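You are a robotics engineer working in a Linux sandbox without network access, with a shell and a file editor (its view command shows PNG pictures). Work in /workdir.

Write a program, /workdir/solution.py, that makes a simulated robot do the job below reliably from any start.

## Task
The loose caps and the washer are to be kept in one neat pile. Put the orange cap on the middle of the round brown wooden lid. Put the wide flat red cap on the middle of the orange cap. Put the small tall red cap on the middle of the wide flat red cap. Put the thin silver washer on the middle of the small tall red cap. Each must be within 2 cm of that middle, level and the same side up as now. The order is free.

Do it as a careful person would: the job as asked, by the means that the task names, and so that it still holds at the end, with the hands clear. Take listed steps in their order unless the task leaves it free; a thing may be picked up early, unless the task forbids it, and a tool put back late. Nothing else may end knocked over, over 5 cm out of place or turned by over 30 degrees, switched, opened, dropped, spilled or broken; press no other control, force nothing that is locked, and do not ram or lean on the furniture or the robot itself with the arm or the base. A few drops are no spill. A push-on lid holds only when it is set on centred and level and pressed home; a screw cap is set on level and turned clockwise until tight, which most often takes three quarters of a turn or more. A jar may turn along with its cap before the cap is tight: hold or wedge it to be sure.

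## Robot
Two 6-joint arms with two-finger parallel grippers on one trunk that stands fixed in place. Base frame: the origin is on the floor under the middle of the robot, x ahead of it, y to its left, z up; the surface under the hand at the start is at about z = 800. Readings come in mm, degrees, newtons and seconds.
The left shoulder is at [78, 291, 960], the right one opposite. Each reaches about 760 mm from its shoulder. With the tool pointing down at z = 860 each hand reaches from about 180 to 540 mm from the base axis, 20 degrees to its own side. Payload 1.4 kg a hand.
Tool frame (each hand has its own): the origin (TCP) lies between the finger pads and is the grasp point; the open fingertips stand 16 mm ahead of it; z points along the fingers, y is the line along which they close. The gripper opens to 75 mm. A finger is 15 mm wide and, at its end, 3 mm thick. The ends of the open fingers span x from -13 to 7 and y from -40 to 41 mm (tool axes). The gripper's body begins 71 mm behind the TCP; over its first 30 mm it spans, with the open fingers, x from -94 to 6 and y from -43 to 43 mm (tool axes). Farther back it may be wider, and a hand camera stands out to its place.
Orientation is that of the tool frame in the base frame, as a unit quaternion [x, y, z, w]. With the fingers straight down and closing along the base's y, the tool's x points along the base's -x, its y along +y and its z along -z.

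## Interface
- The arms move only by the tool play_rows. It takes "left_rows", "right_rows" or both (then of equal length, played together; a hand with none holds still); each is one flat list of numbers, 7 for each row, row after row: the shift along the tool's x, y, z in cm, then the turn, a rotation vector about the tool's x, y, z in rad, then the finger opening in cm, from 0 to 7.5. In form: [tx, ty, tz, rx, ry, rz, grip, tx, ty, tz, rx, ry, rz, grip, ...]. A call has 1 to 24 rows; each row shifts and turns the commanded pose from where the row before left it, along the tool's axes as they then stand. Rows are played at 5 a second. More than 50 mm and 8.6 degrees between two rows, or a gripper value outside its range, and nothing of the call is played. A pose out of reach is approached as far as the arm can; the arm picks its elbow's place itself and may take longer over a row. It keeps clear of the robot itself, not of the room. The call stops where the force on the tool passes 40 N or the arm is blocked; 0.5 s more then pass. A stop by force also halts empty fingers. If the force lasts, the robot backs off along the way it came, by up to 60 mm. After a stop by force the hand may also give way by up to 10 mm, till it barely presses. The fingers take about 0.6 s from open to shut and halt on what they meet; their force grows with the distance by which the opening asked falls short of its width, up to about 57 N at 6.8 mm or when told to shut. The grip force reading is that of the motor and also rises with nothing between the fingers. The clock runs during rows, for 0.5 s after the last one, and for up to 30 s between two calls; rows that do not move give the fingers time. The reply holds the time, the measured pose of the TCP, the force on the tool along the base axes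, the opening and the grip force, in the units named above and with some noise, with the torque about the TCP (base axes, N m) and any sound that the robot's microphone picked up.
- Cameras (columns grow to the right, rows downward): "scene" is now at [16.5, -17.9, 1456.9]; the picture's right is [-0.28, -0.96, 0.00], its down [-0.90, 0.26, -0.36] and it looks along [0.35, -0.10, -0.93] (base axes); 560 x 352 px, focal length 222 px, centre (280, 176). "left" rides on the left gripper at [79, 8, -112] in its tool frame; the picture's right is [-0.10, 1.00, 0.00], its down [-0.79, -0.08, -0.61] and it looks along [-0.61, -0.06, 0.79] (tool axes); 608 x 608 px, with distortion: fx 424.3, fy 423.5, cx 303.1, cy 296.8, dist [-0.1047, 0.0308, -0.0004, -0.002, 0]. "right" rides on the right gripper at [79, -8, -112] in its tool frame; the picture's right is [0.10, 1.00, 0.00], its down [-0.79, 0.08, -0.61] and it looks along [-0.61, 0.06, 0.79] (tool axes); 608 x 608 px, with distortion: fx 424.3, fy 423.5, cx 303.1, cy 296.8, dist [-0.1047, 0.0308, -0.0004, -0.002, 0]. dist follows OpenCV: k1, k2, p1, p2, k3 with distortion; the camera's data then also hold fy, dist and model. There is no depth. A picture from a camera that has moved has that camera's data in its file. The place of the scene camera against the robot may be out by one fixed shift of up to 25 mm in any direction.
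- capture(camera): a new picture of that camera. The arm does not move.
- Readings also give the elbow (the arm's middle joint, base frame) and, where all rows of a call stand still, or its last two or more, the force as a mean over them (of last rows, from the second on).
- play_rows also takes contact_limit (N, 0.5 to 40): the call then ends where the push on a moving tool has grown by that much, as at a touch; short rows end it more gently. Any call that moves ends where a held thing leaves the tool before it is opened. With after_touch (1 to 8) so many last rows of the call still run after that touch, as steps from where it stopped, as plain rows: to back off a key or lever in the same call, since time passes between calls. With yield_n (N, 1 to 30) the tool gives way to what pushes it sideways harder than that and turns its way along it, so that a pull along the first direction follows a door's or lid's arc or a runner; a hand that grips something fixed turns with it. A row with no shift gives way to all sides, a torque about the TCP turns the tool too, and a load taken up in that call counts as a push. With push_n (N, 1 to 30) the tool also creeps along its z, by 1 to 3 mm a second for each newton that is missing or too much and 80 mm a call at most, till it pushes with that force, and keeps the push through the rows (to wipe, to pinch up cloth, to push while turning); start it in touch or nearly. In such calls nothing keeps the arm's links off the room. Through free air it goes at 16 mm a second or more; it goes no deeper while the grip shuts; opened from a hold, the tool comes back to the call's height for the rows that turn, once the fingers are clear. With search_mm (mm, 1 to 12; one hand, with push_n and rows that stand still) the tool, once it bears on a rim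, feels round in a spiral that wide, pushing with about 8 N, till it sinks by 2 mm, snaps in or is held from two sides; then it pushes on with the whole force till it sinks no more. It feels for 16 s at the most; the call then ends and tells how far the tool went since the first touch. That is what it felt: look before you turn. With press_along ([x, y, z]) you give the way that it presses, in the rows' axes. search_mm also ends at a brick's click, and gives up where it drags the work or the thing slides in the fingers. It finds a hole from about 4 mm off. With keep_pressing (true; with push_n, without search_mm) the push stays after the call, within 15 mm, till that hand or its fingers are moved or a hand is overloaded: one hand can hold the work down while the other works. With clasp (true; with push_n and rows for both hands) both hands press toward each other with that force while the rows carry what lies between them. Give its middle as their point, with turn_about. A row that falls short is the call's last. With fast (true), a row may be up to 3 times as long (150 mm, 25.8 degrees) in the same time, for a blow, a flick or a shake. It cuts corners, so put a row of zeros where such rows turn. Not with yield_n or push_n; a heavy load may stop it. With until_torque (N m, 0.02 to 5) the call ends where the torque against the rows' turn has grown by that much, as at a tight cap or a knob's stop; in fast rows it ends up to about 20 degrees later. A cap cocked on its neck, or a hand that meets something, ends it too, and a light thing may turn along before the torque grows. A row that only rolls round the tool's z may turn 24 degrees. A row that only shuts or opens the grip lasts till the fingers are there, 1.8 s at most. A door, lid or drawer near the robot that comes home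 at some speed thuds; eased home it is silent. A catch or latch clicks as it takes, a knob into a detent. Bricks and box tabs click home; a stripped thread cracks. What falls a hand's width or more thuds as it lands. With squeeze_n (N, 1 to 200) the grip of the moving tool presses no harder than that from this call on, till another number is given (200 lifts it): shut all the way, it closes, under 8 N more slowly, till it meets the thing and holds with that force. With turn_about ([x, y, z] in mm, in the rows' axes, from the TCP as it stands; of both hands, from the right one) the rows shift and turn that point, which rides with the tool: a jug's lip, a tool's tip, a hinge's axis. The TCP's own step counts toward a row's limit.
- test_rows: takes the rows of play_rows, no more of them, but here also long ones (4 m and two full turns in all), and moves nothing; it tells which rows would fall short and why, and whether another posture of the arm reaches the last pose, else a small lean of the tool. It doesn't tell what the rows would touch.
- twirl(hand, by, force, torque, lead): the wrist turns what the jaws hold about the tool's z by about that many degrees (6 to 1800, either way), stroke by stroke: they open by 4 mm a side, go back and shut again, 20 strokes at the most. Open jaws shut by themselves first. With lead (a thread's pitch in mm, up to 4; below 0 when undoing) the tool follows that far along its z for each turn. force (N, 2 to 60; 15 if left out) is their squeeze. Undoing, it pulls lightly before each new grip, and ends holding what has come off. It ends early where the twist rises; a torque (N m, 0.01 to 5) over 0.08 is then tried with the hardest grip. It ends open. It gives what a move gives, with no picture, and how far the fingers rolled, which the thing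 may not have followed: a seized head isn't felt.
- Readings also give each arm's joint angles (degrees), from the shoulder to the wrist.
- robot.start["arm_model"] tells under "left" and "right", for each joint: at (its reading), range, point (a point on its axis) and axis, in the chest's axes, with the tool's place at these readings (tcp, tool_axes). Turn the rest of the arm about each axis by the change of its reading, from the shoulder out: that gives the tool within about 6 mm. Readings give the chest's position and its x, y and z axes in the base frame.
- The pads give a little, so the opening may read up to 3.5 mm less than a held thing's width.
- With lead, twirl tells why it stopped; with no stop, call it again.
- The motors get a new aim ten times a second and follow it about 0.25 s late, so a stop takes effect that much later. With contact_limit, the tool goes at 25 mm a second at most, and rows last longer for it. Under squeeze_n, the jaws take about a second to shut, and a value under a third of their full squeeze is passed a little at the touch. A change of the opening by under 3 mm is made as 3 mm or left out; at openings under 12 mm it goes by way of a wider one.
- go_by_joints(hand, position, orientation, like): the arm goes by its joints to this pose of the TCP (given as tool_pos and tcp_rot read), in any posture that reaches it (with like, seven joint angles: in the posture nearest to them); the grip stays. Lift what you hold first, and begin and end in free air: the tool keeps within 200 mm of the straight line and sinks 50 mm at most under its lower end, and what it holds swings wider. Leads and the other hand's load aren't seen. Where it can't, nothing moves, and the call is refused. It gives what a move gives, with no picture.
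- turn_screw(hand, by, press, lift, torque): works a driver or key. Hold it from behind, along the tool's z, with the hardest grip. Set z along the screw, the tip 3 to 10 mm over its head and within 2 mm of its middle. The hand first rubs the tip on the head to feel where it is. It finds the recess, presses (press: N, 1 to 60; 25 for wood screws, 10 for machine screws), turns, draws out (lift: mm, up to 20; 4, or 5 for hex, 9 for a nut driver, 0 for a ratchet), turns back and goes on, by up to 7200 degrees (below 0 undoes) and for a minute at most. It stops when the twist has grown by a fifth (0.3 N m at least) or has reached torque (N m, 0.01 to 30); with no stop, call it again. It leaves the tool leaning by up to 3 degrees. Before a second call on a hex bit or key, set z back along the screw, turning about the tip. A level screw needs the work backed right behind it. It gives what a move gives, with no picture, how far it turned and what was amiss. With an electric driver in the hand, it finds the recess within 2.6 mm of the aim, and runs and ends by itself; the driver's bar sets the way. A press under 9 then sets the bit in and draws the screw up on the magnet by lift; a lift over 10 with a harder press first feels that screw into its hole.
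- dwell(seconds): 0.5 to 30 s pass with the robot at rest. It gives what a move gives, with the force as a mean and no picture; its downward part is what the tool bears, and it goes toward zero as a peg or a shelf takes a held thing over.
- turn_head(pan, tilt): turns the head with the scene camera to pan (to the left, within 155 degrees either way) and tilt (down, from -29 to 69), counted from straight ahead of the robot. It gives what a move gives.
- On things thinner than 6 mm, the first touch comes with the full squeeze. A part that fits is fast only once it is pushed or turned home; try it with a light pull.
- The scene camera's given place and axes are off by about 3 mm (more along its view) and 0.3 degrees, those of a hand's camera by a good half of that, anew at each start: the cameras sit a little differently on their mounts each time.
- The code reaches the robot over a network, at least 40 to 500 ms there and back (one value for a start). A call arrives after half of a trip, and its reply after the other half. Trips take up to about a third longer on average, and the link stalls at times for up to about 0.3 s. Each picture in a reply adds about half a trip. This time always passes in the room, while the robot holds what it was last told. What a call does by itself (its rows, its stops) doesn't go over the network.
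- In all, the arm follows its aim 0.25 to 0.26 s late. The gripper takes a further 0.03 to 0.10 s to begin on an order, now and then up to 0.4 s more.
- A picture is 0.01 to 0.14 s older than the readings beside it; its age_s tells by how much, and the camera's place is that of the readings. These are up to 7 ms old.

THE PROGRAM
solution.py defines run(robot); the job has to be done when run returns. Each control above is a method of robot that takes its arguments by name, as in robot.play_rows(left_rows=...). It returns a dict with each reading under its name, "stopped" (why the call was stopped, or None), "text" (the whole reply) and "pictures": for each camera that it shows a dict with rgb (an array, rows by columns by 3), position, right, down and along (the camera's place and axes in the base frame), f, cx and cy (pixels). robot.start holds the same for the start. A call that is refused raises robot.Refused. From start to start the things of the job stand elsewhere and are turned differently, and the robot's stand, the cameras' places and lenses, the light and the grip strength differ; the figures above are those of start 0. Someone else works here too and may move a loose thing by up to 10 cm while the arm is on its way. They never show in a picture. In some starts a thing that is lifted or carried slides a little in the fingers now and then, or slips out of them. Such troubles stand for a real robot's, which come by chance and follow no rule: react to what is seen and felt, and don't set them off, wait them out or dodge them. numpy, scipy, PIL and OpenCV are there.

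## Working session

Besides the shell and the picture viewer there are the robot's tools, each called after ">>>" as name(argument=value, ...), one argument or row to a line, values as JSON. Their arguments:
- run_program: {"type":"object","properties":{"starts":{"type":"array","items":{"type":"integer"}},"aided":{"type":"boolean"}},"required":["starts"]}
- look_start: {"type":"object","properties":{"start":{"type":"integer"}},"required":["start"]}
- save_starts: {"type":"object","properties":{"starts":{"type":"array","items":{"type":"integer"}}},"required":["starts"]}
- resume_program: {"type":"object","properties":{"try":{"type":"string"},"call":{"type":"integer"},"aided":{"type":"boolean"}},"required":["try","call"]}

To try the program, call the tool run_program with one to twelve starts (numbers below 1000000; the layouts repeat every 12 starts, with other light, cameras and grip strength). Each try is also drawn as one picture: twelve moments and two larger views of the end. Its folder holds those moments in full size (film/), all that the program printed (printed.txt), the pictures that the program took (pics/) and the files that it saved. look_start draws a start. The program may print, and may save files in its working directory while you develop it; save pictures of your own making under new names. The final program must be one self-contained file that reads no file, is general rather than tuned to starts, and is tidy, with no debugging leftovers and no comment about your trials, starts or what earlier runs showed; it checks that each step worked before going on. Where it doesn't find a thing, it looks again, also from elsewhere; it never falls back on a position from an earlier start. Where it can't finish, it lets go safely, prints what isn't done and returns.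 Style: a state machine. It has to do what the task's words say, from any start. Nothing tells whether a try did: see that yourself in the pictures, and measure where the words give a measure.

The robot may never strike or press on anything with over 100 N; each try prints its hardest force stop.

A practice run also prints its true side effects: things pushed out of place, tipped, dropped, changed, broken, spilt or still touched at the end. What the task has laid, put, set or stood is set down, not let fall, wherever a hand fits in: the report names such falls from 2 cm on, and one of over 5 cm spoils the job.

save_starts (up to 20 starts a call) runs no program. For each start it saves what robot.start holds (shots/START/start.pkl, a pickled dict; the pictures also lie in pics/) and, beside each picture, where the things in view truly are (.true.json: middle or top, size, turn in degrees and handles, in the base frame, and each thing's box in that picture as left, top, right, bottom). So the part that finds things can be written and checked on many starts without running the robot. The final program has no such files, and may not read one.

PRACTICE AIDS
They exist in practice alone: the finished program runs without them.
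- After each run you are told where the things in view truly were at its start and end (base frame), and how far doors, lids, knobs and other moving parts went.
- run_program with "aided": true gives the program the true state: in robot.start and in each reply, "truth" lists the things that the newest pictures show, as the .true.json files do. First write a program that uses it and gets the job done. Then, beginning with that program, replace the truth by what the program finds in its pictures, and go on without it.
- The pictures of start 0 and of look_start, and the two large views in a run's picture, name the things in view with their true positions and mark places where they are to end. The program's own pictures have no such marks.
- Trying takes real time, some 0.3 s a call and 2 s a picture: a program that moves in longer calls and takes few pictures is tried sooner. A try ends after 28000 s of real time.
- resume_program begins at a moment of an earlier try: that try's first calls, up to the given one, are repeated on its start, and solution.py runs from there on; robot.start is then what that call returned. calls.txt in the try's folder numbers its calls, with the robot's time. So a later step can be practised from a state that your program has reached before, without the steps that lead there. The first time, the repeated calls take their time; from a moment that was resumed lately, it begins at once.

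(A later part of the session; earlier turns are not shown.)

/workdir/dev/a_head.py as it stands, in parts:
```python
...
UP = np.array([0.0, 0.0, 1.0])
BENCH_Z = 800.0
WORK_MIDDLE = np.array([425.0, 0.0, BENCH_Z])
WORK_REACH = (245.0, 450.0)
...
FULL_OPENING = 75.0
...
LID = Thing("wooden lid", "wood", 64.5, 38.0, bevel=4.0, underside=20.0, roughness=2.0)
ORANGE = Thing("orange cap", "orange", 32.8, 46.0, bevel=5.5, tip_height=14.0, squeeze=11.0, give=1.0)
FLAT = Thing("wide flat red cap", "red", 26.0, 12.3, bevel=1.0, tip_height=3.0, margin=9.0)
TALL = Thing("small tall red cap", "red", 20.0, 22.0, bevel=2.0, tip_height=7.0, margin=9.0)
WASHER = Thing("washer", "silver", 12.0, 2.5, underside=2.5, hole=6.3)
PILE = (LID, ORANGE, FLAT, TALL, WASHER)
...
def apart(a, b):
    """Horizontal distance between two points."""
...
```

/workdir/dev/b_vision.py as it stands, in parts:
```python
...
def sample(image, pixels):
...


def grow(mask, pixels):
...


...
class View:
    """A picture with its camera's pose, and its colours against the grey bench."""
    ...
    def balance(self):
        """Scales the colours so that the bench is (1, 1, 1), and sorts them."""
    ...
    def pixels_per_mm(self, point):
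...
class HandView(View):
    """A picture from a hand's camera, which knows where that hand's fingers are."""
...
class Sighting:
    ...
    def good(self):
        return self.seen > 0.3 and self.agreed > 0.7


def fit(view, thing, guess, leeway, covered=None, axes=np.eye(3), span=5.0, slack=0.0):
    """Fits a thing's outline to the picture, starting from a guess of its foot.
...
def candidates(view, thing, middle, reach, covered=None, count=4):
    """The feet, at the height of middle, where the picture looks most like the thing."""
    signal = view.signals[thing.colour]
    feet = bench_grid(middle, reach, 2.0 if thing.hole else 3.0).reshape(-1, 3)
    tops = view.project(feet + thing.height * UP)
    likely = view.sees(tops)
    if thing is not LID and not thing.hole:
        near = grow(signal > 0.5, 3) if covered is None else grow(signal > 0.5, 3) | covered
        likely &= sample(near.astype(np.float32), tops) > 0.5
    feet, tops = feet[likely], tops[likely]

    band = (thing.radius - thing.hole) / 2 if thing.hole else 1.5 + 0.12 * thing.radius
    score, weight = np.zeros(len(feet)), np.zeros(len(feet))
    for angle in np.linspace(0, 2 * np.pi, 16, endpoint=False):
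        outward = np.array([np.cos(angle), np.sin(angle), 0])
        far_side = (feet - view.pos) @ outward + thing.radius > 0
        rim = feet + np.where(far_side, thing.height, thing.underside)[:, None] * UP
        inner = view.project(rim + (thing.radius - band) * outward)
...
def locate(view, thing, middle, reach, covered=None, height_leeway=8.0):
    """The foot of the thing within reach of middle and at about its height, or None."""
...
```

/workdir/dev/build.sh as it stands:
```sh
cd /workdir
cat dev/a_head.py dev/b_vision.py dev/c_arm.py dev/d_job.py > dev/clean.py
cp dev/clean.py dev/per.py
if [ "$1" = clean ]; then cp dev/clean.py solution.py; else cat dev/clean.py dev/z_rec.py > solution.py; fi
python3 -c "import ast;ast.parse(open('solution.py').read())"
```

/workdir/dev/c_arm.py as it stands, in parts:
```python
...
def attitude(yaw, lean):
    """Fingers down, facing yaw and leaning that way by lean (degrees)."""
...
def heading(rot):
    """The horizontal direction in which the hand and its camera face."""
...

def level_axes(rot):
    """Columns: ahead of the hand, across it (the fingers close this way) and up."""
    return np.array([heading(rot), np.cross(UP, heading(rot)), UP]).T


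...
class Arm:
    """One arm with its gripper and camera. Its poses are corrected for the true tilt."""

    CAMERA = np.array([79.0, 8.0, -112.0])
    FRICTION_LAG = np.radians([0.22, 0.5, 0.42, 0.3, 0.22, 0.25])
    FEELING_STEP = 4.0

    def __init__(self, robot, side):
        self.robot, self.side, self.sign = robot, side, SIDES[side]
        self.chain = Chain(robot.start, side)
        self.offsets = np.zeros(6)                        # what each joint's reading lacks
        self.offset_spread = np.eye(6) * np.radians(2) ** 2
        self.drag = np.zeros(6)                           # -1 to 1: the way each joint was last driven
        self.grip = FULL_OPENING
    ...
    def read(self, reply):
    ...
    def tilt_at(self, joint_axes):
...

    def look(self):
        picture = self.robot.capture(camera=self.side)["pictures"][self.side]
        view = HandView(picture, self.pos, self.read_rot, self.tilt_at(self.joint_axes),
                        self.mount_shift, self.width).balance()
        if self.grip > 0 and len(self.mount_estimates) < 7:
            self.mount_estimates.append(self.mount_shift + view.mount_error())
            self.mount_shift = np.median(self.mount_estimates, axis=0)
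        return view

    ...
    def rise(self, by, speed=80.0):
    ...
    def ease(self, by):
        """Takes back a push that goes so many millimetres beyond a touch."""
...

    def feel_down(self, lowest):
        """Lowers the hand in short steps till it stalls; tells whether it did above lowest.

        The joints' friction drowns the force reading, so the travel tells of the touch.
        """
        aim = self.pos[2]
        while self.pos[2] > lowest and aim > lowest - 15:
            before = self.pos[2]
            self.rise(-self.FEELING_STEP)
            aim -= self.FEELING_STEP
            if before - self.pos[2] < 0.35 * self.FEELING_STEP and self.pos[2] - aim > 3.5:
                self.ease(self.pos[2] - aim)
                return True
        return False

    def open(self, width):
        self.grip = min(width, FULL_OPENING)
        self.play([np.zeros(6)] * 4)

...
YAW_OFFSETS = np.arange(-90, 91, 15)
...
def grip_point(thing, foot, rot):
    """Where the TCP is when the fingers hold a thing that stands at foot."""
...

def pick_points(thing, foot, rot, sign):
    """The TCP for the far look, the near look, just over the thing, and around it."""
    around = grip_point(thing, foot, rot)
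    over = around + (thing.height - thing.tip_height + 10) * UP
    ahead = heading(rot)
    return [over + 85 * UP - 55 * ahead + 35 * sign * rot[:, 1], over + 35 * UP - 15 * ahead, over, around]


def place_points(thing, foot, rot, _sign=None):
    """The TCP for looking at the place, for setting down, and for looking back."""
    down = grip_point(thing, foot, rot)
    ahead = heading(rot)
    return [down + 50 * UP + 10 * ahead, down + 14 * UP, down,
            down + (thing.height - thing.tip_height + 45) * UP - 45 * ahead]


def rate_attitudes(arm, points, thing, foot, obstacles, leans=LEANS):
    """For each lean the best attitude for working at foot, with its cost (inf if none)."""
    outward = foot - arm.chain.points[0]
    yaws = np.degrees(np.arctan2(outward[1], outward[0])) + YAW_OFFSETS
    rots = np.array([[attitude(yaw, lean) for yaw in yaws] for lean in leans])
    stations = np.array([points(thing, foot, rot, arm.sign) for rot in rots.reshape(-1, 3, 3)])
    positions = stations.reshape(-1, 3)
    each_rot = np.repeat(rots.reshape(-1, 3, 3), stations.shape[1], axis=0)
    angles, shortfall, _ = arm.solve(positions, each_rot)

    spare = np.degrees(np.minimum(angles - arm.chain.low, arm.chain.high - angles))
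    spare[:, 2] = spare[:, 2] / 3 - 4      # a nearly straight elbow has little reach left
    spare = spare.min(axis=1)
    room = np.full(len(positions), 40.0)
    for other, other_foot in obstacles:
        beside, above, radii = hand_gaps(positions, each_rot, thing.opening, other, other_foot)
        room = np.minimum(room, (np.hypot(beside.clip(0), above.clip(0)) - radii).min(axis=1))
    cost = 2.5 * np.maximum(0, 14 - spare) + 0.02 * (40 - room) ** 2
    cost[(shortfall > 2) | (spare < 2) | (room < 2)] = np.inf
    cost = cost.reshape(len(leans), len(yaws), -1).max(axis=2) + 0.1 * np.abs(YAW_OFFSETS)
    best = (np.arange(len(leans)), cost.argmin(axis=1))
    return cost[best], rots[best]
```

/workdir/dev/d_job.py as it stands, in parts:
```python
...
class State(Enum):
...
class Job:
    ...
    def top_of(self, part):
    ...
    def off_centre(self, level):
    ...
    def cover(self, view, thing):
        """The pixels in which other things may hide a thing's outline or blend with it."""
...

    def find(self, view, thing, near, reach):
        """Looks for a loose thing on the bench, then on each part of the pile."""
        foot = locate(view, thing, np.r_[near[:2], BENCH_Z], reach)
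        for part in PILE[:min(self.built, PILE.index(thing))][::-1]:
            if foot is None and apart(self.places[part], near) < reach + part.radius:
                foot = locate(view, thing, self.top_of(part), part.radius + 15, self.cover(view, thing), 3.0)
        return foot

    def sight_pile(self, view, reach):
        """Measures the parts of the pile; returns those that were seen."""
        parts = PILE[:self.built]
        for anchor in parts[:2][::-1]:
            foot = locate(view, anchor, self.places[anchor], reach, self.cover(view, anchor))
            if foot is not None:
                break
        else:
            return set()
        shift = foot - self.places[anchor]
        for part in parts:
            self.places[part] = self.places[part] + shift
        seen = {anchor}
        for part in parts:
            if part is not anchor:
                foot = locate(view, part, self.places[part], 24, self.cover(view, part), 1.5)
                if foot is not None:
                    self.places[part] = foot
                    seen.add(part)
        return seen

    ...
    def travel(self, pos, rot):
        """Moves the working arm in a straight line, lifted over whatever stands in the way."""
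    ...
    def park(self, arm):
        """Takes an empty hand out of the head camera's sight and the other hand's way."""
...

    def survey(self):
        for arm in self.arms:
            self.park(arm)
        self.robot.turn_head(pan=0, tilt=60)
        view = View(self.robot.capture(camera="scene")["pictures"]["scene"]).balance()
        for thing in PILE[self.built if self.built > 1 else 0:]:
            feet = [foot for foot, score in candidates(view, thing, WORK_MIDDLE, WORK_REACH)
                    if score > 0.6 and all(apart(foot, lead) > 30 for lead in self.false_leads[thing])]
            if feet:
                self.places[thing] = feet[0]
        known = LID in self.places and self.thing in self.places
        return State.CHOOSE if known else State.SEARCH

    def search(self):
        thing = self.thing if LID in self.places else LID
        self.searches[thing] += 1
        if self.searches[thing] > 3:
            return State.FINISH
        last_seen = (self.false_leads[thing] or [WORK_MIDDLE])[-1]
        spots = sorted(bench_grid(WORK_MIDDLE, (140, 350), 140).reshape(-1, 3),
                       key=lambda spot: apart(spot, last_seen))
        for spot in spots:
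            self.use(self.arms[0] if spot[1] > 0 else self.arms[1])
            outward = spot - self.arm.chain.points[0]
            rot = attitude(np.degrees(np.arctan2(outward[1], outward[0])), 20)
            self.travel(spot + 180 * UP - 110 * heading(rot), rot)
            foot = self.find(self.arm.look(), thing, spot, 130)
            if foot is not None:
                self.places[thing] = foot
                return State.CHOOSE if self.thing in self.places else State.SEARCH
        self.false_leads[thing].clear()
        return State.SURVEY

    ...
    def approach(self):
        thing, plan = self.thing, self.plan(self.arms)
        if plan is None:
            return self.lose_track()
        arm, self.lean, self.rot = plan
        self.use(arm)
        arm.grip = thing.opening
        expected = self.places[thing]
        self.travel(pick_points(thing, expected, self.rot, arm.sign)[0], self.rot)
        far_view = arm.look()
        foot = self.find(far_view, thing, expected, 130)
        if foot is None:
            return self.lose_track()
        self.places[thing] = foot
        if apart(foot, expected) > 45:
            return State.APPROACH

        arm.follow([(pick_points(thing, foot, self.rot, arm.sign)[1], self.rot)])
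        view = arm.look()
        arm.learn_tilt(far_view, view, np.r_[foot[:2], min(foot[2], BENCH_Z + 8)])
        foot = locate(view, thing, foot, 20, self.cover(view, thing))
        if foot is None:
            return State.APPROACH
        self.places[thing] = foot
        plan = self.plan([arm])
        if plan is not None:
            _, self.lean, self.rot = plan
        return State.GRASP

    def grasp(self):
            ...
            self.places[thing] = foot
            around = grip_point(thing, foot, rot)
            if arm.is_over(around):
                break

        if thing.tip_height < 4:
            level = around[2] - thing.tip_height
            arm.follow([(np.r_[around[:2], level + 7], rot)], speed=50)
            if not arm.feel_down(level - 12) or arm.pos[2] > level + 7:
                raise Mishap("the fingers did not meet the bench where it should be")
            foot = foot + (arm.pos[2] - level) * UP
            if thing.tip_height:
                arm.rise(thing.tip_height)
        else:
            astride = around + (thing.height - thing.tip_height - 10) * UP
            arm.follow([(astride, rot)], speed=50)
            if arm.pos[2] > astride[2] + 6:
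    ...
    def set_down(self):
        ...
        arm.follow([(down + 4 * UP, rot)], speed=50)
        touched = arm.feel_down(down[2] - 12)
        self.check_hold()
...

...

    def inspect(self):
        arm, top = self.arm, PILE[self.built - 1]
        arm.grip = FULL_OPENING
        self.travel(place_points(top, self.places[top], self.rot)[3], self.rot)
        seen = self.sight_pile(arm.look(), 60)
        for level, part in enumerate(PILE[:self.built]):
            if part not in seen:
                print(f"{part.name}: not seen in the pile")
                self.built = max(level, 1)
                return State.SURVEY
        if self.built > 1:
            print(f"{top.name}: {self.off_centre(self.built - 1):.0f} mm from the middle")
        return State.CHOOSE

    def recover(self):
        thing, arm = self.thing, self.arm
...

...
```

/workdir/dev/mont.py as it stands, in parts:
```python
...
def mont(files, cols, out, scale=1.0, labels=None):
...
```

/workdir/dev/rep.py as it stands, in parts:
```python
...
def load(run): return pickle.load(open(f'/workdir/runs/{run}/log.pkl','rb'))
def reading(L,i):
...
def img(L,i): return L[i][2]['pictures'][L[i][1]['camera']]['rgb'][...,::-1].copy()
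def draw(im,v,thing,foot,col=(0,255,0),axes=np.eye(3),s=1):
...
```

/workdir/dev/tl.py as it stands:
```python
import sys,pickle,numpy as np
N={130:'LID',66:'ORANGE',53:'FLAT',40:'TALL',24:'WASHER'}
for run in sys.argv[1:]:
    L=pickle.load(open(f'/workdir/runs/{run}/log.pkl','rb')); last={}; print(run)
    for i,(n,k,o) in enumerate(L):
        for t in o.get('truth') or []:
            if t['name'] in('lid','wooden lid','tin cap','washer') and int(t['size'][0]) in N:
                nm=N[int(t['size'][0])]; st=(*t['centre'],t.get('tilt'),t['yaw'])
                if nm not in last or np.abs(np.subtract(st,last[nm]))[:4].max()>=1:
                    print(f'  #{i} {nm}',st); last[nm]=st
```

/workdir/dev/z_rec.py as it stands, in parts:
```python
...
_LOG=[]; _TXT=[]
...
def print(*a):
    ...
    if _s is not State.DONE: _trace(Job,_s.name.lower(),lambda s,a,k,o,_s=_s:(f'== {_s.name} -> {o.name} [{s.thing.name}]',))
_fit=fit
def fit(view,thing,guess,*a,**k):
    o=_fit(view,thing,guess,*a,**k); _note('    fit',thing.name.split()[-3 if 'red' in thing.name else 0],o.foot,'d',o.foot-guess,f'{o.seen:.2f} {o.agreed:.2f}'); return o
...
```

```bash
cd /workdir; python3 - <<'E'
def sub(fn,pairs):
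    s=open(fn).read()
    for a,b in pairs:
        assert a in s,(fn,a)
        s=s.replace(a,b)
    open(fn,'w').write(s)
def between(fn,a,b,new):
    s=open(fn).read(); i=s.index(a); j=s.index(b,i); open(fn,'w').write(s[:i]+new+s[j:])
sub('dev/a_head.py',[('32.8, 46.0,','32.8, 45.0,')])
between('dev/b_vision.py',"    if thing is not LID and not thing.hole:","    feet, tops = feet[likely]",'''    if not thing.hole:
        coloured = signal > 0.5 if covered is None else (signal > 0.5) | covered
        coloured = grow(coloured, int(0.2 * thing.radius * view.pixels_per_mm(middle)) + 2)
        likely &= sample(coloured.astype(np.float32), tops) > 0.5
''')
sub('dev/b_vision.py',[("self.seen > 0.3 and","self.seen > 0.24 and")])
between('dev/c_arm.py',"    def feel_down(","    def open(",'''    def feel_down(self, lowest, press):
        """Lowers the hand in short steps till it stalls; tells whether it did above lowest.

        The joints' friction drowns the force reading, so the travel tells of the
        touch: the hand has to fall behind its aim by press millimetres.
        """
        aim = self.pos[2]
        while self.pos[2] > lowest and aim > lowest - 15:
            before = self.pos[2]
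            self.rise(-self.FEELING_STEP)
            aim = max(aim, before) - self.FEELING_STEP if before < aim else aim - self.FEELING_STEP
            if before - self.pos[2] < self.FEELING_STEP / 2 and self.pos[2] - aim > press:
                self.ease(self.pos[2] - aim)
                return True
        return False

''')
sub('dev/c_arm.py',[("aim = max(aim, before) - self.FEELING_STEP if before < aim else aim - self.FEELING_STEP","aim = min(aim, before) - self.FEELING_STEP"),("FEELING_STEP = 4.0","FEELING_STEP = 3.5")])
between('dev/c_arm.py',"def pick_points(","def rate_attitudes",'''def pick_points(thing, foot, rot, sign):
    """The TCP for the far look, the near look, just over the thing, and around it."""
    around = grip_point(thing, foot, rot)
    over = around + (thing.height - thing.tip_height + 10) * UP
    return [over + rot @ (0, 45 * sign, -95), over + rot @ (0, 0, -35), over, around]


def place_points(thing, foot, rot, _sign=None):
    """The TCP for looking at the place, just over it, on it, and clear of it again."""
    down = grip_point(thing, foot, rot)
    return [down - 50 * rot[:, 2] + 10 * heading(rot), down + 14 * UP, down,
            down + (thing.height - thing.tip_height + 20) * UP]


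''')
sub('dev/c_arm.py',[('''def level_axes(rot):''','''def yaw_of(direction):
    return np.degrees(np.arctan2(direction[1], direction[0]))


def level_axes(rot):'''),('''    outward = foot - arm.chain.points[0]
    yaws = np.degrees(np.arctan2(outward[1], outward[0])) + YAW_OFFSETS''','''    yaws = arm.yaw_towards(foot) + YAW_OFFSETS'''),
('''    def look(self):''','''    def yaw_towards(self, point):
        x, y, _ = point - self.chain.points[0]
        return np.degrees(np.arctan2(y, x))

    def look(self):''')])
sub('dev/c_arm.py',[('''def yaw_of(direction):
    return np.degrees(np.arctan2(direction[1], direction[0]))


''','')])
D='dev/d_job.py'
between(D,"    def find(self","    def sight_pile",'''    def find(self, view, thing, near, reach):
        """Looks for a thing on the bench, then on each part of the pile that may bear it."""
        foot = locate(view, thing, np.r_[near[:2], BENCH_Z], reach)
        bearers = PILE[:min(self.built, PILE.index(thing))]
        if foot is None and bearers and apart(self.places[LID], near) < reach + LID.radius:
            self.sight_pile(view, 45)
            for part in bearers[::-1]:
                if foot is None:
                    foot = locate(view, thing, self.top_of(part), part.radius + 5, self.cover(view, thing), 2.0)
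        return foot

    def shift_pile(self, part, foot):
        shift = foot - self.places.get(part, foot)
        self.places.update({other: self.places.get(other, foot) + shift for other in PILE[:self.built]})

''')
between(D,"        shift = foot - self.places[anchor]","        seen = {anchor}","        self.shift_pile(anchor, foot)\n")
between(D,"    def survey(self):","        known = LID","""    def survey(self):
        for arm in self.arms:
            self.park(arm)
        self.robot.turn_head(pan=0, tilt=60)
        view = View(self.robot.capture(camera="scene")["pictures"]["scene"]).balance()
        for thing in (LID, *PILE[self.built:]):
            covered = self.cover(view, LID) if thing is LID else None
            for foot, score in candidates(view, thing, WORK_MIDDLE, WORK_REACH, covered):
                if score > 0.7 and sum(apart(foot, lead) < 30 for lead in self.false_leads[thing]) < 2:
                    if thing is LID:
                        self.shift_pile(LID, foot)
                    self.places[thing] = foot
                    break
""")
sub(D,[('''            outward = spot - self.arm.chain.points[0]
            rot = attitude(np.degrees(np.arctan2(outward[1], outward[0])), 20)
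            self.travel(spot + 180 * UP - 110 * heading(rot), rot)''','''            rot = attitude(self.arm.yaw_towards(spot), 20)
            self.travel(spot - 200 * rot[:, 2], rot)'''),
("arm.feel_down(level - 12)","arm.feel_down(level - 12, press=3.5)"),("arm.feel_down(down[2] - 12)","arm.feel_down(down[2] - 12, press=2.0)"),
('''        self.travel(pick_points(thing, expected, self.rot, arm.sign)[0], self.rot)
''','''        side = arm.sign * (-1) ** len(self.false_leads[thing])
        self.travel(pick_points(thing, expected, self.rot, side)[0], self.rot)
''')])
between(D,"    def inspect(self):","    def recover",'''    def inspect(self):
        arm, top = self.arm, PILE[self.built - 1]
        arm.grip = FULL_OPENING
        for aside in (0, 20, -20):
            rot = attitude(arm.yaw_towards(self.places[top]) + aside, 20)
            self.travel(self.top_of(top) + 55 * UP - 50 * heading(rot), rot)
            seen = self.sight_pile(arm.look(), 60)
            if top in seen:
                print(f"{top.name}: {self.off_centre(self.built - 1):.0f} mm from the middle")
                return State.CHOOSE
        print(f"{top.name}: not seen on the pile")
        self.built = 1 + max((PILE.index(part) for part in seen), default=0)
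        return State.SURVEY

''')
s=open('dev/z_rec.py').read()
s=s.replace("_fit=fit\n",'''_look=Arm.look
def _lk(self):
    v=_look(self); j=_JOB[0]
    _LOG[-1][2]['ctx']=dict(tilt=self.tilt_at(self.joint_axes),mount=v.tool_rot.T@(v.pos-v.tool_pos),places={t.name:p.copy() for t,p in j.places.items()},load=j.load,thing=j.thing.name,built=j.built,state=_tb.extract_stack()[-2].name)
    return v
Arm.look=_lk
_JOB=[]; _init=Job.__init__
def _in(self,r): _JOB[:]=[self]; _init(self,r)
Job.__init__=_in
_fit=fit
''')
open('dev/z_rec.py','w').write(s)
E
sh dev/build.sh; python3 dev/t7.py
```

```text
0 lid [315.  65. 800.] | [500. -50.] r lean 20 yaw 30 | [440. 200.] l lean 5 yaw -15 | [480.  90.] l lean 10 yaw -27 | [ 342. -246.] r lean 15 yaw 11 2.5
1 lid [ 302. -151.  800.] | [ 500. -100.] r lean 15 yaw 9 | [440. 150.] l lean 25 yaw -22 | [480.  40.] l lean 25 yaw -32 | [416. -89.] r lean 0 yaw -14 2.7
2 lid [321.  28. 800.] | [550. -50.] r lean 25 yaw 27 | [490. 200.] l lean 5 yaw 17 | [530.  90.] l lean 20 yaw -24 | [ 343. -148.] r lean 10 yaw 28 3.1
3 lid [283.  82. 800.] | [ 500. -100.] r lean 15 yaw 9 | [440. 150.] l lean 0 yaw 23 | [480.  40.] l lean 15 yaw -32 | [ 408. -226.] r lean 15 yaw 12 3.1
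4 lid [275.  54. 800.] | [ 500. -100.] r lean 15 yaw 9 | [440. 150.] l lean 5 yaw -22 | [480.  40.] l lean 15 yaw -17 | [ 338. -183.] r lean 10 yaw 23 3.0
5 lid [295.  62. 800.] | [ 500. -150.] r lean 15 yaw 19 | [440. 100.] l lean 5 yaw -28 | [480. -10.] r lean 20 yaw 35 | [ 399. -189.] r lean 15 yaw 18 3.1
6 lid [307. -19. 800.] | [ 500. -150.] r lean 15 yaw 19 | [440. 100.] l lean 10 yaw -28 | [480. -10.] l lean 20 yaw -36 | [ 274. -252.] r lean 0 yaw 13 2.7
7 lid [262. -96. 800.] | [ 500. -150.] r lean 10 yaw -11 | [440. 100.] l lean 10 yaw -28 | [480. -10.] l lean 20 yaw -36 | [ 417. -152.] r lean 5 yaw 23 2.9
8 lid [338. -40. 800.] | [ 500. -150.] r lean 15 yaw 19 | [440. 100.] l lean 10 yaw -28 | [480. -10.] l lean 20 yaw -36 | [ 288. -288.] r lean 10 yaw 3 2.6
9 lid [345. -74. 800.] | [ 500. -150.] r lean 15 yaw 19 | [440. 100.] l lean 15 yaw -28 | [480. -10.] l lean 20 yaw -36 | [ 258. -219.] r lean 0 yaw 22 2.7
10 lid [326.  50. 800.] | [550. -50.] r lean 25 yaw 27 | [490. 200.] l lean 5 yaw 17 | [530.  90.] l lean 20 yaw -24 | [ 482. -170.] r lean 15 yaw 17 2.6
11 lid [387.  -4. 800.] | [ 550. -100.] r lean 25 yaw 22 | [490. 150.] l lean 10 yaw -19 | [530.  40.] l lean 25 yaw -29 | [ 373. -253.] r lean 15 yaw 9 2.9
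```

>>> run_program(
  starts=[4,5,6,7,8,9,10,11],
  aided=true,
)

```text
start 4: the program ran to its end; ended at 164 s after 110 calls; force stops 0; side effects: none; picture: runs/008_start4/film.png
truly, at the start (base frame, mm): lid middle [500.0, -100.0, 823.0], turned -90.0 degrees; wooden lid middle [275.0, 54.0, 819.0], turned -9.0 degrees; tin cap middle [440.0, 150.0, 806.0], turned -90.0 degrees; lid middle [480.0, 40.0, 811.0], turned -90.0 degrees; washer middle [338.0, -183.0, 801.0], turned 42.0 degrees; brake pad middle [538.0, -405.0, 806.0], turned -120.0 degrees; screwdriver middle [581.0, -266.0, 810.0], turned 150.0 degrees; flanged cup middle [711.0, -115.0, 905.0], turned -82.0 degrees; flake of brake lining middle [548.0, 345.0, 801.0], turned -82.0 degrees
truly, at the end (base frame, mm): lid middle [273.0, 51.0, 861.0], turned -54.0 degrees; wooden lid middle [275.0, 54.0, 819.0], turned -9.0 degrees; tin cap middle [273.0, 55.0, 889.0], turned -118.0 degrees; lid middle [274.0, 56.0, 906.0], turned -106.0 degrees; washer middle [272.0, 57.0, 919.0], turned 75.0 degrees; brake pad middle [538.0, -405.0, 806.0], turned -120.0 degrees; wire brush middle [515.0, -600.0, 820.0], turned -86.0 degrees; pale cotton waste middle [616.0, 424.0, 825.0]; degreaser spray trigger middle [527.0, -766.0, 1025.0], turned to -0.0 degrees (shut 0.0, open 20.0); screwdriver middle [581.0, -266.0, 810.0], turned 150.0 degrees; nut middle [614.0, -615.0, 818.0], turned -50.0 degrees
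truly, parts that move: degreaser spray trigger turns from 0 (shut) to 20 (open) degrees: -0 at the start, -0 to -0 on the way, -0 at the end
orange cap: 1 mm from the middle
wide flat red cap: 2 mm from the middle
small tall red cap: 1 mm from the middle
washer: 3 mm from the middle
The pile is complete.

start 5: the program ran to its end; ended at 163 s after 113 calls; force stops 0; side effects: none; picture: runs/008_start5/film.png
truly, at the start (base frame, mm): lid middle [500.0, -150.0, 823.0], turned -90.0 degrees; wooden lid middle [295.0, 62.0, 819.0], turned -13.0 degrees; tin cap middle [440.0, 100.0, 806.0], turned -90.0 degrees; lid middle [480.0, -10.0, 811.0], turned -90.0 degrees; washer middle [399.0, -189.0, 801.0], turned 32.0 degrees; brake pad middle [538.0, -455.0, 806.0], turned -120.0 degrees; wire brush middle [515.0, -650.0, 820.0], turned -86.0 degrees; oily cotton waste middle [639.0, 173.0, 819.0]
truly, at the end (base frame, mm): lid middle [292.0, 60.0, 861.0], turned -54.0 degrees; wooden lid middle [295.0, 62.0, 819.0], turned -13.0 degrees; tin cap middle [290.0, 61.0, 889.0], turned -107.0 degrees; lid middle [289.0, 62.0, 906.0], turned -68.0 degrees; washer middle [291.0, 65.0, 919.0], turned 71.0 degrees; brake pad middle [538.0, -455.0, 806.0], turned -120.0 degrees; wire brush middle [515.0, -650.0, 820.0], turned -86.0 degrees; pale cotton waste middle [616.0, 374.0, 825.0]; screwdriver middle [581.0, -316.0, 810.0], turned 150.0 degrees
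orange cap: 1 mm from the middle
wide flat red cap: 0 mm from the middle
small tall red cap: 1 mm from the middle
washer: 2 mm from the middle
The pile is complete.

start 6: the program ran to its end; ended at 168 s after 112 calls; force stops 0; side effects: none; picture: runs/008_start6/film.png
truly, at the start (base frame, mm): lid middle [500.0, -150.0, 823.0], turned -90.0 degrees; wooden lid middle [307.0, -19.0, 819.0], turned -47.0 degrees; tin cap middle [440.0, 100.0, 806.0], turned -90.0 degrees; lid middle [480.0, -10.0, 811.0], turned -90.0 degrees; washer middle [274.0, -252.0, 801.0], turned 147.0 degrees; brake pad middle [538.0, -455.0, 806.0], turned -120.0 degrees; screwdriver middle [581.0, -316.0, 810.0], turned 150.0 degrees; flanged cup middle [711.0, -165.0, 905.0], turned -82.0 degrees; oily cotton waste middle [639.0, 173.0, 819.0]; valve body middle [710.0, -165.0, 841.0], turned -70.0 degrees; brake pad middle [665.0, -428.0, 806.0], turned 173.0 degrees
truly, at the end (base frame, mm): lid middle [305.0, -23.0, 861.0], turned -62.0 degrees; wooden lid middle [307.0, -19.0, 819.0], turned -46.0 degrees; tin cap middle [304.0, -22.0, 889.0], turned -113.0 degrees; lid middle [306.0, -20.0, 906.0], turned -92.0 degrees; washer middle [308.0, -16.0, 919.0], turned -88.0 degrees; brake pad middle [538.0, -455.0, 806.0], turned -120.0 degrees; pale cotton waste middle [616.0, 374.0, 825.0]; wire brush middle [515.0, -650.0, 820.0], turned -86.0 degrees; screwdriver middle [581.0, -316.0, 810.0], turned 150.0 degrees
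orange cap: 1 mm from the middle
wide flat red cap: 0 mm from the middle
small tall red cap: 4 mm from the middle
washer: 3 mm from the middle
The pile is complete.

start 7: the program ran to its end; ended at 182 s after 110 calls; force stops 0; side effects: none; picture: runs/008_start7/film.png
truly, at the start (base frame, mm): lid middle [500.0, -150.0, 823.0], turned -90.0 degrees; wooden lid middle [262.0, -96.0, 819.0], turned -99.0 degrees; tin cap middle [440.0, 100.0, 806.0], turned -90.0 degrees; lid middle [480.0, -10.0, 811.0], turned -90.0 degrees; washer middle [417.0, -152.0, 801.0], turned 103.0 degrees; brake pad middle [538.0, -455.0, 806.0], turned -120.0 degrees; screwdriver middle [581.0, -316.0, 810.0], turned 150.0 degrees; oily cotton waste middle [639.0, 173.0, 819.0]; flanged cup middle [711.0, -165.0, 905.0], turned -82.0 degrees
truly, at the end (base frame, mm): lid middle [259.0, -100.0, 861.0], turned -47.0 degrees; wooden lid middle [262.0, -96.0, 819.0], turned -99.0 degrees; tin cap middle [257.0, -98.0, 889.0], turned -126.0 degrees; lid middle [258.0, -98.0, 906.0], turned -67.0 degrees; washer middle [258.0, -97.0, 919.0], turned 127.0 degrees; brake pad middle [538.0, -455.0, 806.0], turned -120.0 degrees; wire brush middle [515.0, -650.0, 820.0], turned -86.0 degrees; pale cotton waste middle [616.0, 374.0, 825.0]; screwdriver middle [581.0, -316.0, 810.0], turned 150.0 degrees; brake pad middle [665.0, -428.0, 806.0], turned 173.0 degrees
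orange cap: 0 mm from the middle
wide flat red cap: 1 mm from the middle
small tall red cap: 1 mm from the middle
washer: 1 mm from the middle
The pile is complete.

start 8: the program ran to its end; ended at 184 s after 117 calls; force stops 0; side effects: none; picture: runs/008_start8/film.png
truly, at the start (base frame, mm): lid middle [500.0, -150.0, 823.0], turned -90.0 degrees; wooden lid middle [338.0, -40.0, 819.0], turned -62.0 degrees; tin cap middle [440.0, 100.0, 806.0], turned -90.0 degrees; lid middle [480.0, -10.0, 811.0], turned -90.0 degrees; washer middle [288.0, -288.0, 801.0], turned 128.0 degrees; plaster chip middle [576.0, 249.0, 802.0], turned -60.0 degrees; brake pad middle [538.0, -455.0, 806.0], turned -120.0 degrees; screwdriver middle [581.0, -316.0, 810.0], turned 150.0 degrees; oily cotton waste middle [639.0, 173.0, 819.0]; flanged cup middle [711.0, -165.0, 905.0], turned -82.0 degrees
truly, at the end (base frame, mm): lid middle [335.0, -43.0, 861.0], turned -67.0 degrees; wooden lid middle [338.0, -40.0, 819.0], turned -62.0 degrees; tin cap middle [334.0, -43.0, 889.0], turned -110.0 degrees; lid middle [333.0, -45.0, 906.0], turned -105.0 degrees; washer middle [335.0, -46.0, 919.0], turned 178.0 degrees; brake pad middle [538.0, -455.0, 806.0], turned -120.0 degrees; wire brush middle [515.0, -650.0, 820.0], turned -86.0 degrees; pale cotton waste middle [616.0, 374.0, 825.0]; screwdriver middle [581.0, -316.0, 810.0], turned 150.0 degrees
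orange cap: 1 mm from the middle
wide flat red cap: 1 mm from the middle
small tall red cap: 4 mm from the middle
washer: 3 mm from the middle
The pile is complete.

start 9: the program ran to its end; ended at 171 s after 111 calls; force stops 0; side effects: none; picture: runs/008_start9/film.png
truly, at the start (base frame, mm): lid middle [500.0, -150.0, 823.0], turned -90.0 degrees; wooden lid middle [345.0, -74.0, 819.0], turned 38.0 degrees; tin cap middle [440.0, 100.0, 806.0], turned -90.0 degrees; lid middle [480.0, -10.0, 811.0], turned -90.0 degrees; washer middle [258.0, -219.0, 801.0], turned -96.0 degrees; brake pad middle [538.0, -455.0, 806.0], turned -120.0 degrees; wire brush middle [515.0, -650.0, 820.0], turned -86.0 degrees; oily cotton waste middle [639.0, 173.0, 819.0]; degreaser spray trigger middle [527.0, -816.0, 1025.0], turned to -0.0 degrees (shut 0.0, open 20.0)
truly, at the end (base frame, mm): lid middle [343.0, -79.0, 861.0], turned -69.0 degrees; wooden lid middle [345.0, -74.0, 819.0], turned 38.0 degrees; tin cap middle [342.0, -78.0, 889.0], turned -113.0 degrees; lid middle [344.0, -78.0, 906.0], turned -107.0 degrees; washer middle [347.0, -78.0, 919.0], turned -81.0 degrees; brake pad middle [538.0, -455.0, 806.0], turned -120.0 degrees; pale cotton waste middle [616.0, 374.0, 825.0]; wire brush middle [515.0, -650.0, 820.0], turned -86.0 degrees; screwdriver middle [581.0, -316.0, 810.0], turned 150.0 degrees
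truly, parts that move: degreaser spray trigger turns from 0 (shut) to 20 (open) degrees: -0 at the start, -0 to -0 on the way, -0 at the end
orange cap: 2 mm from the middle
wide flat red cap: 0 mm from the middle
small tall red cap: 3 mm from the middle
washer: 3 mm from the middle
The pile is complete.

start 10: the program ran to its end; ended at 158 s after 114 calls; force stops 0; side effects: none; picture: runs/008_start10/film.png
truly, at the start (base frame, mm): lid middle [550.0, -50.0, 823.0], turned -90.0 degrees; wooden lid middle [326.0, 50.0, 819.0], turned 132.0 degrees; tin cap middle [490.0, 200.0, 806.0], turned -90.0 degrees; lid middle [530.0, 90.0, 811.0], turned -90.0 degrees; washer middle [482.0, -170.0, 801.0], turned -89.0 degrees; wire brush middle [565.0, -550.0, 820.0], turned -86.0 degrees; brake pad middle [588.0, -355.0, 806.0], turned -120.0 degrees
truly, at the end (base frame, mm): lid middle [321.0, 45.0, 861.0], turned -65.0 degrees; wooden lid middle [326.0, 50.0, 819.0], turned 132.0 degrees; tin cap middle [319.0, 45.0, 889.0], turned -122.0 degrees; lid middle [319.0, 45.0, 906.0], turned -110.0 degrees; washer middle [321.0, 47.0, 919.0], turned -53.0 degrees; wire brush middle [565.0, -550.0, 820.0], turned -86.0 degrees; brake pad middle [588.0, -355.0, 806.0], turned -120.0 degrees; degreaser spray trigger middle [577.0, -716.0, 1025.0], turned to -0.0 degrees (shut 0.0, open 20.0)
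truly, parts that move: degreaser spray trigger turns from 0 (shut) to 20 (open) degrees: -0 at the start, -0 to -0 on the way, -0 at the end
orange cap: 4 mm from the middle
wide flat red cap: 1 mm from the middle
small tall red cap: 0 mm from the middle
washer: 3 mm from the middle
The pile is complete.

start 11: the program ran to its end; ended at 193 s after 111 calls; force stops 0; side effects: none; picture: runs/008_start11/film.png
truly, at the start (base frame, mm): lid middle [550.0, -100.0, 823.0], turned -90.0 degrees; wooden lid middle [387.0, -4.0, 819.0], turned 81.0 degrees; tin cap middle [490.0, 150.0, 806.0], turned -90.0 degrees; lid middle [530.0, 40.0, 811.0], turned -90.0 degrees; washer middle [373.0, -253.0, 801.0], turned 17.0 degrees; brake pad middle [588.0, -405.0, 806.0], turned -120.0 degrees
truly, at the end (base frame, mm): lid middle [385.0, -5.0, 861.0], turned -74.0 degrees; wooden lid middle [387.0, -4.0, 819.0], turned 81.0 degrees; tin cap middle [384.0, -3.0, 889.0], turned -117.0 degrees; lid middle [385.0, -4.0, 906.0], turned -102.0 degrees; washer middle [387.0, -1.0, 919.0], turned 50.0 degrees; brake pad middle [588.0, -405.0, 806.0], turned -120.0 degrees; wire brush middle [565.0, -600.0, 820.0], turned -86.0 degrees
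orange cap: 2 mm from the middle
wide flat red cap: 1 mm from the middle
small tall red cap: 2 mm from the middle
washer: 3 mm from the middle
The pile is complete.
```

```bash
cd /workdir; for s in 4 5 6 7 8 9 10 11; do echo "-- $s"; grep "load" runs/008_start$s/trace.txt | cut -c10- | tr '\n' ' ' | sed 's/  */ /g'; echo; done; python3 dev/tl.py 008_start{4,5,6,7,8,9,10,11} | grep -E "start|#[0-9]+ LID|, ([3-9]|[1-9][0-9]+), -?[0-9.]+\)$"; sed -n '/\[washer\]/,$p' runs/008_start6/trace.txt | cut -c1-130
```

```text
-- 4
True [ 2.6 0.2 25.9] True [ 3.4 0.4 25.8] True [ 3.8 0.5 26. ] True [ 3.5 0.6 25.5] True [ 4.2 -0.6 23.3] True [ 4.5 -0.8 23.7] True [ 4.8 -0.5 23.4] True [12.2 -0.5 27.4] False [12.2 -0.5 27.4] False [12.2 -0.5 27.4] True [ 3.8 -0.4 16.5] False [ 3.8 -0.4 16.5] True [ 3.7 0.1 17.1] 
-- 5
True [ 3.8 0.1 27.9] True [ 3.6 0.1 28.4] True [ 3.6 0.1 28.5] True [ 5.7 -0. 24.1] True [ 4.2 -0.7 25.1] True [ 4.9 -0.5 24.5] True [ 4.6 -0.1 25. ] True [ 6. 0.3 21.9] True [ 6.4 0.2 21.3] True [ 6.3 0.2 21.5] True [ 2.8 0.1 16.2] True [ 3.7 0.1 14.8] True [ 3.9 0.2 14.1] 
-- 6
True [ 3.8 0.9 27. ] True [ 3.7 1.2 28. ] True [ 3.6 1. 28. ] True [ 2.7 1.1 28.1] True [ 0.9 -0.3 21.7] True [ 0. -0.6 21.7] True [-0.1 -0.4 21.1] True [ 7.6 0.8 21.5] True [ 8. 1.1 21. ] True [ 8.1 1.1 21.2] True [ 1. 0.8 18.2] False [ 1. 0.8 18.2] True [-0.3 0.2 19.5] 
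-- 7
True [ 2.4 0.4 29. ] True [ 2.9 0.7 28.5] True [ 3.7 0.9 27.9] True [ 1.6 0.3 24.6] True [ 2.2 0.5 24.1] True [ 2.4 -0. 24.4] True [ 4.3 0.7 22.8] True [ 4.7 0.1 22.4] True [ 4.7 0.4 22.3] True [ 1. 1.4 18.4] False [ 1. 1.4 18.4] True [-0.5 0.8 21. ] 
-- 8
False [ 5.1 0. 27.3] True [ 4.3 0.2 29. ] True [ 4.4 0. 28.9] True [ 2. -0.3 19.4] True [ 1. -0.6 19.5] True [ 1.9 -0.7 20.9] False [ 4.9 0. 20.2] False [ 4.9 0. 20.2] False [ 4.9 0. 20.2] True [ 3.9 0.2 16.5] True [ 2.3 -0.3 16.3] True [ 2.3 -0.2 16.1] 
-- 9
True [ 3.5 0.4 28.6] True [ 4.3 1. 30.6] True [ 4.3 0.7 30.4] True [ 5.9 0.2 21.2] True [ 5.8 0.2 21.3] True [ 5.5 0.6 22. ] True [ 5.8 0.3 22.1] False [ 6.7 -0. 20.9] False [ 6.7 -0. 20.9] False [ 6.7 -0. 20.9] True [ 2.3 0.4 16. ] True [ 3.3 0.5 16.1] True [ 4.3 0.2 14.6] 
-- 10
True [ 7.1 1.9 35.5] True [ 6.9 2.1 32.5] True [ 6.6 2.2 34. ] True [ 1.2 -0.8 20.1] True [ 0.4 -1.6 20.5] True [ 0.9 -1.6 20.4] True [ 5.3 -1. 19.7] True [ 5.1 -1.5 19.8] False [ 5.1 -1.5 19.8] False [ 5.1 -1.5 19.8] True [ 5.9 1. 20.1] True [ 5.3 0.9 20. ] True [ 6.3 0.8 18.8] 
-- 11
True [ 7.5 0.8 32. ] True [ 8.2 1. 30.2] True [ 8.7 0.7 29.7] True [ 6.8 -0.4 23.5] True [ 7. -0.4 23.9] True [ 6.9 -0.2 23.5] True [ 8.1 -0.2 21.3] False [ 8.1 -0.2 21.3] True [12.2 0.2 24.8] True [ 4.5 0.2 17.8] True [ 5.6 0.4 16.5] True [ 6.7 0.4 15.8] 
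008_start4
  #0 LID (275.0, 54.0, 819.0, 0, -9.0)
008_start5
  #0 LID (295.0, 62.0, 819.0, 0, -13.0)
008_start6
  #0 LID (307.0, -19.0, 819.0, 0, -47.0)
008_start7
  #0 LID (262.0, -96.0, 819.0, 0, -99.0)
008_start8
  #0 LID (338.0, -40.0, 819.0, 0, -62.0)
008_start9
  #0 LID (345.0, -74.0, 819.0, 0, 38.0)
008_start10
  #0 LID (326.0, 50.0, 819.0, 0, 132.0)
008_start11
  #0 LID (387.0, -4.0, 819.0, 0, 81.0)
  #72 TALL (381.0, -4.0, 925.0, 3, -101.0)
  #74 TALL (384.0, -5.0, 917.0, 3, -102.0)
  #78 TALL (385.0, -4.0, 906.0, 3, -102.0)
== CHOOSE -> APPROACH [washer]
    plan right lean 0 yaw 7.5
  #85 t125.7 r n14 [294.8, -316.8, 923.0] w 38.9 gf 0.1 Fz -0.3 
      err [ 2.9 -2.2 -0.5] [-0.2  0.1  0.1] 
  #86 capture {'camera': 'right'}
    fit washer [ 270.9 -253.4  794.8] d [ 2.9  2.6 -5.2] 1.00 1.00
  #87 t127.7 r n5 [268.0, -252.5, 859.1] w 38.9 gf 0.1 Fz 0.9 
      err [-2.9  0.9  0.8] [ 0.2 -0.1 -0.1] 
  #88 capture {'camera': 'right'}
    tilt True [ 0.9  0.7 -1. ] mount [0.4 0.7 2.2]
    fit washer [ 275.4 -250.8  794.9] d [0.5 2.5 0. ] 1.00 1.00
    plan right lean 0 yaw 12.8
== APPROACH -> GRASP [washer]
  #89 t130.3 r n4 [276.4, -251.9, 822.6] w 38.9 gf 0.0 Fz 2.4 
      err [ 1.  -1.1 -0.8] [-0.1 -0.  -0.1] 
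  #90 capture {'camera': 'right'}
    fit washer [ 274.5 -251.2  795.5] d [2.1 0.7 0.7] 1.00 1.00
  #91 t131.4 r n1 [275.4, -251.0, 818.0] w 38.9 gf 0.2 Fz 1.9 
      err [ 0.9  0.2 -0.5] [-0.1  0.1  0. ] 
  #92 t132.2 r n1 [275.2, -250.7, 815.3] w 38.9 gf 0.1 Fz 1.2 
      err [-0.2  0.3  0.8] [-0.  0.  0.] 
  #93 t133.1 r n1 [275.4, -250.7, 815.1] w 38.9 gf 0.2 Fz 4.8 
      err [0.2 0.  3.3] [ 0.  -0.   0.1] 
  #94 t133.8 r n1 [275.2, -250.5, 815.3] w 38.9 gf 0.0 Fz 1.8 
  #95 t136.8 r n6 [274.8, -249.8, 815.5] w 22.6 gf 15.3 Fz 2.0 
  #96 t138.1 r n3 [273.9, -250.1, 841.1] w 22.6 gf 15.8 Fz -2.5 
      err [-0.9 -0.3  0.6] [ 0.1  0.1 -0.1] 
  #97 capture {'camera': 'right'}
    fit washer [ 272.7 -249.6  822.9] d [-0.6  0.6 -2. ] 0.81 0.99
    load True [ 1.   0.8 18.2]
== GRASP -> CARRY [washer]
  #98 t143.9 r n24 [292.2, -87.2, 940.9] w 22.6 gf 15.8 Fz -1.3 
  #99 t147.5 r n15 [302.0, -4.3, 980.0] w 22.6 gf 16.4 Fz -1.4 
      err [ 0.3 -1.1  0.9] [-0.1 -0.2 -0.2] 
  #100 capture {'camera': 'right'}
    fit washer [303.4  -6.2 964.8] d [ 1.  -0.7  3.1] 0.56 0.70
    load False [ 1.   0.8 18.2]
    fit orange [304.5 -14.  834.6] d [-0.7 -1.2 -1.5] 0.65 1.00
    fit wooden [308.7 -11.2 798.3] d [4.  1.5 0.3] 0.82 0.98
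    fit flat [302.7 -13.6 877.8] d [0.5 1.1 0.2] 0.46 0.89
== CARRY -> SET_DOWN [washer]
  #101 t149.4 r n4 [308.4, -7.8, 945.1] w 22.6 gf 16.3 Fz 2.1 
      err [ 1.1 -0.2  1.3] [0.  0.  0.2] 
  #102 capture {'camera': 'right'}
    fit washer [308.1  -7.7 925.6] d [-0.6  1.3 -1.3] 0.66 0.82
    load True [-0.3  0.2 19.5]
    fit orange [305.8 -15.5 834.7] d [-5.7 -2.5  0.2] 0.65 1.00
    fit wooden [310.5 -13.  798.6] d [ 3.4 -3.3  0.2] 0.82 1.00
    fit flat [303.9 -14.9 878.4] d [-0.1  3.2  0.5] 0.50 0.97
  #103 t150.9 r n2 [309.1, -9.2, 935.4] w 22.6 gf 16.3 Fz 1.6 
      err [-0.2  1.2  0.2] [0.1 0.2 0.2] 
  #104 t151.8 r n1 [309.2, -9.3, 934.5] w 22.6 gf 15.8 Fz 4.5 
      err [ 0.1 -0.1  2.6] [ 0.1 -0.1 -0. ] 
  #105 t152.6 r n1 [309.1, -9.3, 935.4] w 22.6 gf 16.0 Fz 3.1 
  #106 t153.4 r n1 [309.7, -9.6, 936.1] w 22.6 gf 16.3 Fz 0.8 
      err [ 0.6 -0.3 -0.8] [-0.  -0.1 -0. ] 
  #107 t155.0 r n4 [309.6, -10.0, 936.4] w 35.5 gf 0.1 Fz -0.4 
  #108 t156.2 r n3 [310.1, -10.3, 956.7] w 35.5 gf 0.1 Fz -2.6 
      err [ 0.5 -0.3 -2.2] [-0.3  0.2  0. ] 
== SET_DOWN -> INSPECT [washer]
  #109 t161.7 r n24 [276.4, -46.9, 968.0] w 74.5 gf 0.1 Fz 3.3 
  #110 t162.9 r n3 [275.5, -47.6, 968.5] w 74.5 gf 0.1 Fz 1.8 
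      err [-0.8 -0.4 -0.7] [-0.1 -0.3  0. ] 
  #111 capture {'camera': 'right'}
    fit orange [308.6 -15.5 836.2] d [-3.2 -0.1  1.5] 0.69 1.00
    fit wooden [308.7 -14.5 800.2] d [-4.5 -1.4  0.1] 0.79 1.00
    fit flat [309.  -13.6 879.4] d [-3.7  1.4 -0.5] 0.65 1.00
    fit tall [310.8 -11.4 890.9] d [ 2.1  5.  -0.2] 0.24 0.57
    fit washer [312.7  -8.  914.9] d [-0.9 -0.7  1.8] 0.99 0.99
>> washer: 3 mm from the middle
== INSPECT -> CHOOSE [washer]
== CHOOSE -> FINISH [washer]
  #112 t168.4 r n22 [247.2, -429.3, 997.7] w 74.5 gf 0.0 Fz -2.8 
      err [-2.8  0.7 -2.3] [0.6 0.3 0.2] 
>> The pile is complete.
== FINISH -> DONE [washer]
```

```bash
cd /workdir; cat >> dev/rep.py <<'E'
BY={t.name:t for t in PILE}; SZ={130:LID,66:ORANGE,53:FLAT,40:TALL,24:WASHER}
class _R: pass
def ctx(L,i):
    """the view and a Job in the state it had at look i"""
    c=L[i][2]['ctx']; h=L[i][1]['camera']; pic=L[i][2]['pictures'][h]; r=reading(L,i)
    R=Rotation.from_quat(r[h+'_tcp_rot']).as_matrix(); P=np.array(r[h+'_tool_pos'])
    v=HandView(pic,P,R,c['tilt'],c['mount']-R.T@(pic['position']-P),r[h+'_grip_width']).balance()
    rb=_R(); rb.start=L[0][2]; j=Job(rb); j.places={BY[k]:p.copy() for k,p in c['places'].items()}
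    j.load=None if c['load'] is None else c['load'].copy(); j.thing=BY[c['thing']]; j.built=c['built']; j.arm=j.arms[h=='right']
    return v,j
def looks(L,state=None,thing=None):
    return [i for i,(n,k,o) in enumerate(L) if 'ctx' in o and (state is None or o['ctx']['state'] in state) and (thing is None or o['ctx']['thing']==thing.name)]
def truth(L,i):
    T={}
    for n,k,o in L[:i+1]:
        for t in o.get('truth') or []:
            if t['name'] in('lid','wooden lid','tin cap','washer') and int(t['size'][0]) in SZ:
                th=SZ[int(t['size'][0])]; T[th]=np.r_[t['centre'][:2],t['centre'][2]-t['size'][2]/2]
    return T
E
python3 - <<'E'
import sys; sys.path.insert(0,'dev')
from rep import *
out=[];lab=[]
for st in (4,8,9,11):
    L=load(f'008_start{st}')
    for i in [i for i in looks(L,thing=TALL) if L[i][2]['ctx']['load'] is not None][:3]:
        v,j=ctx(L,i); g=v.tool_pos+v.tool_rot@j.load
        f=fit(v,TALL,g,(4,1.5,4),j.cover(v,TALL),level_axes(v.tool_rot),8,TALL.give)
        im=cv2.resize(img(L,i),None,fx=2,fy=2,interpolation=cv2.INTER_CUBIC); draw(im,v,TALL,g,(255,0,0),s=2); draw(im,v,TALL,f.foot,s=2)
        out.append(im[280:680,440:840]); lab.append(f'{st} #{i} {f.seen:.2f} {f.agreed:.2f}')
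mont(out,4,'dev/m1.png',1,lab)
E
```

```text
(no output)
```

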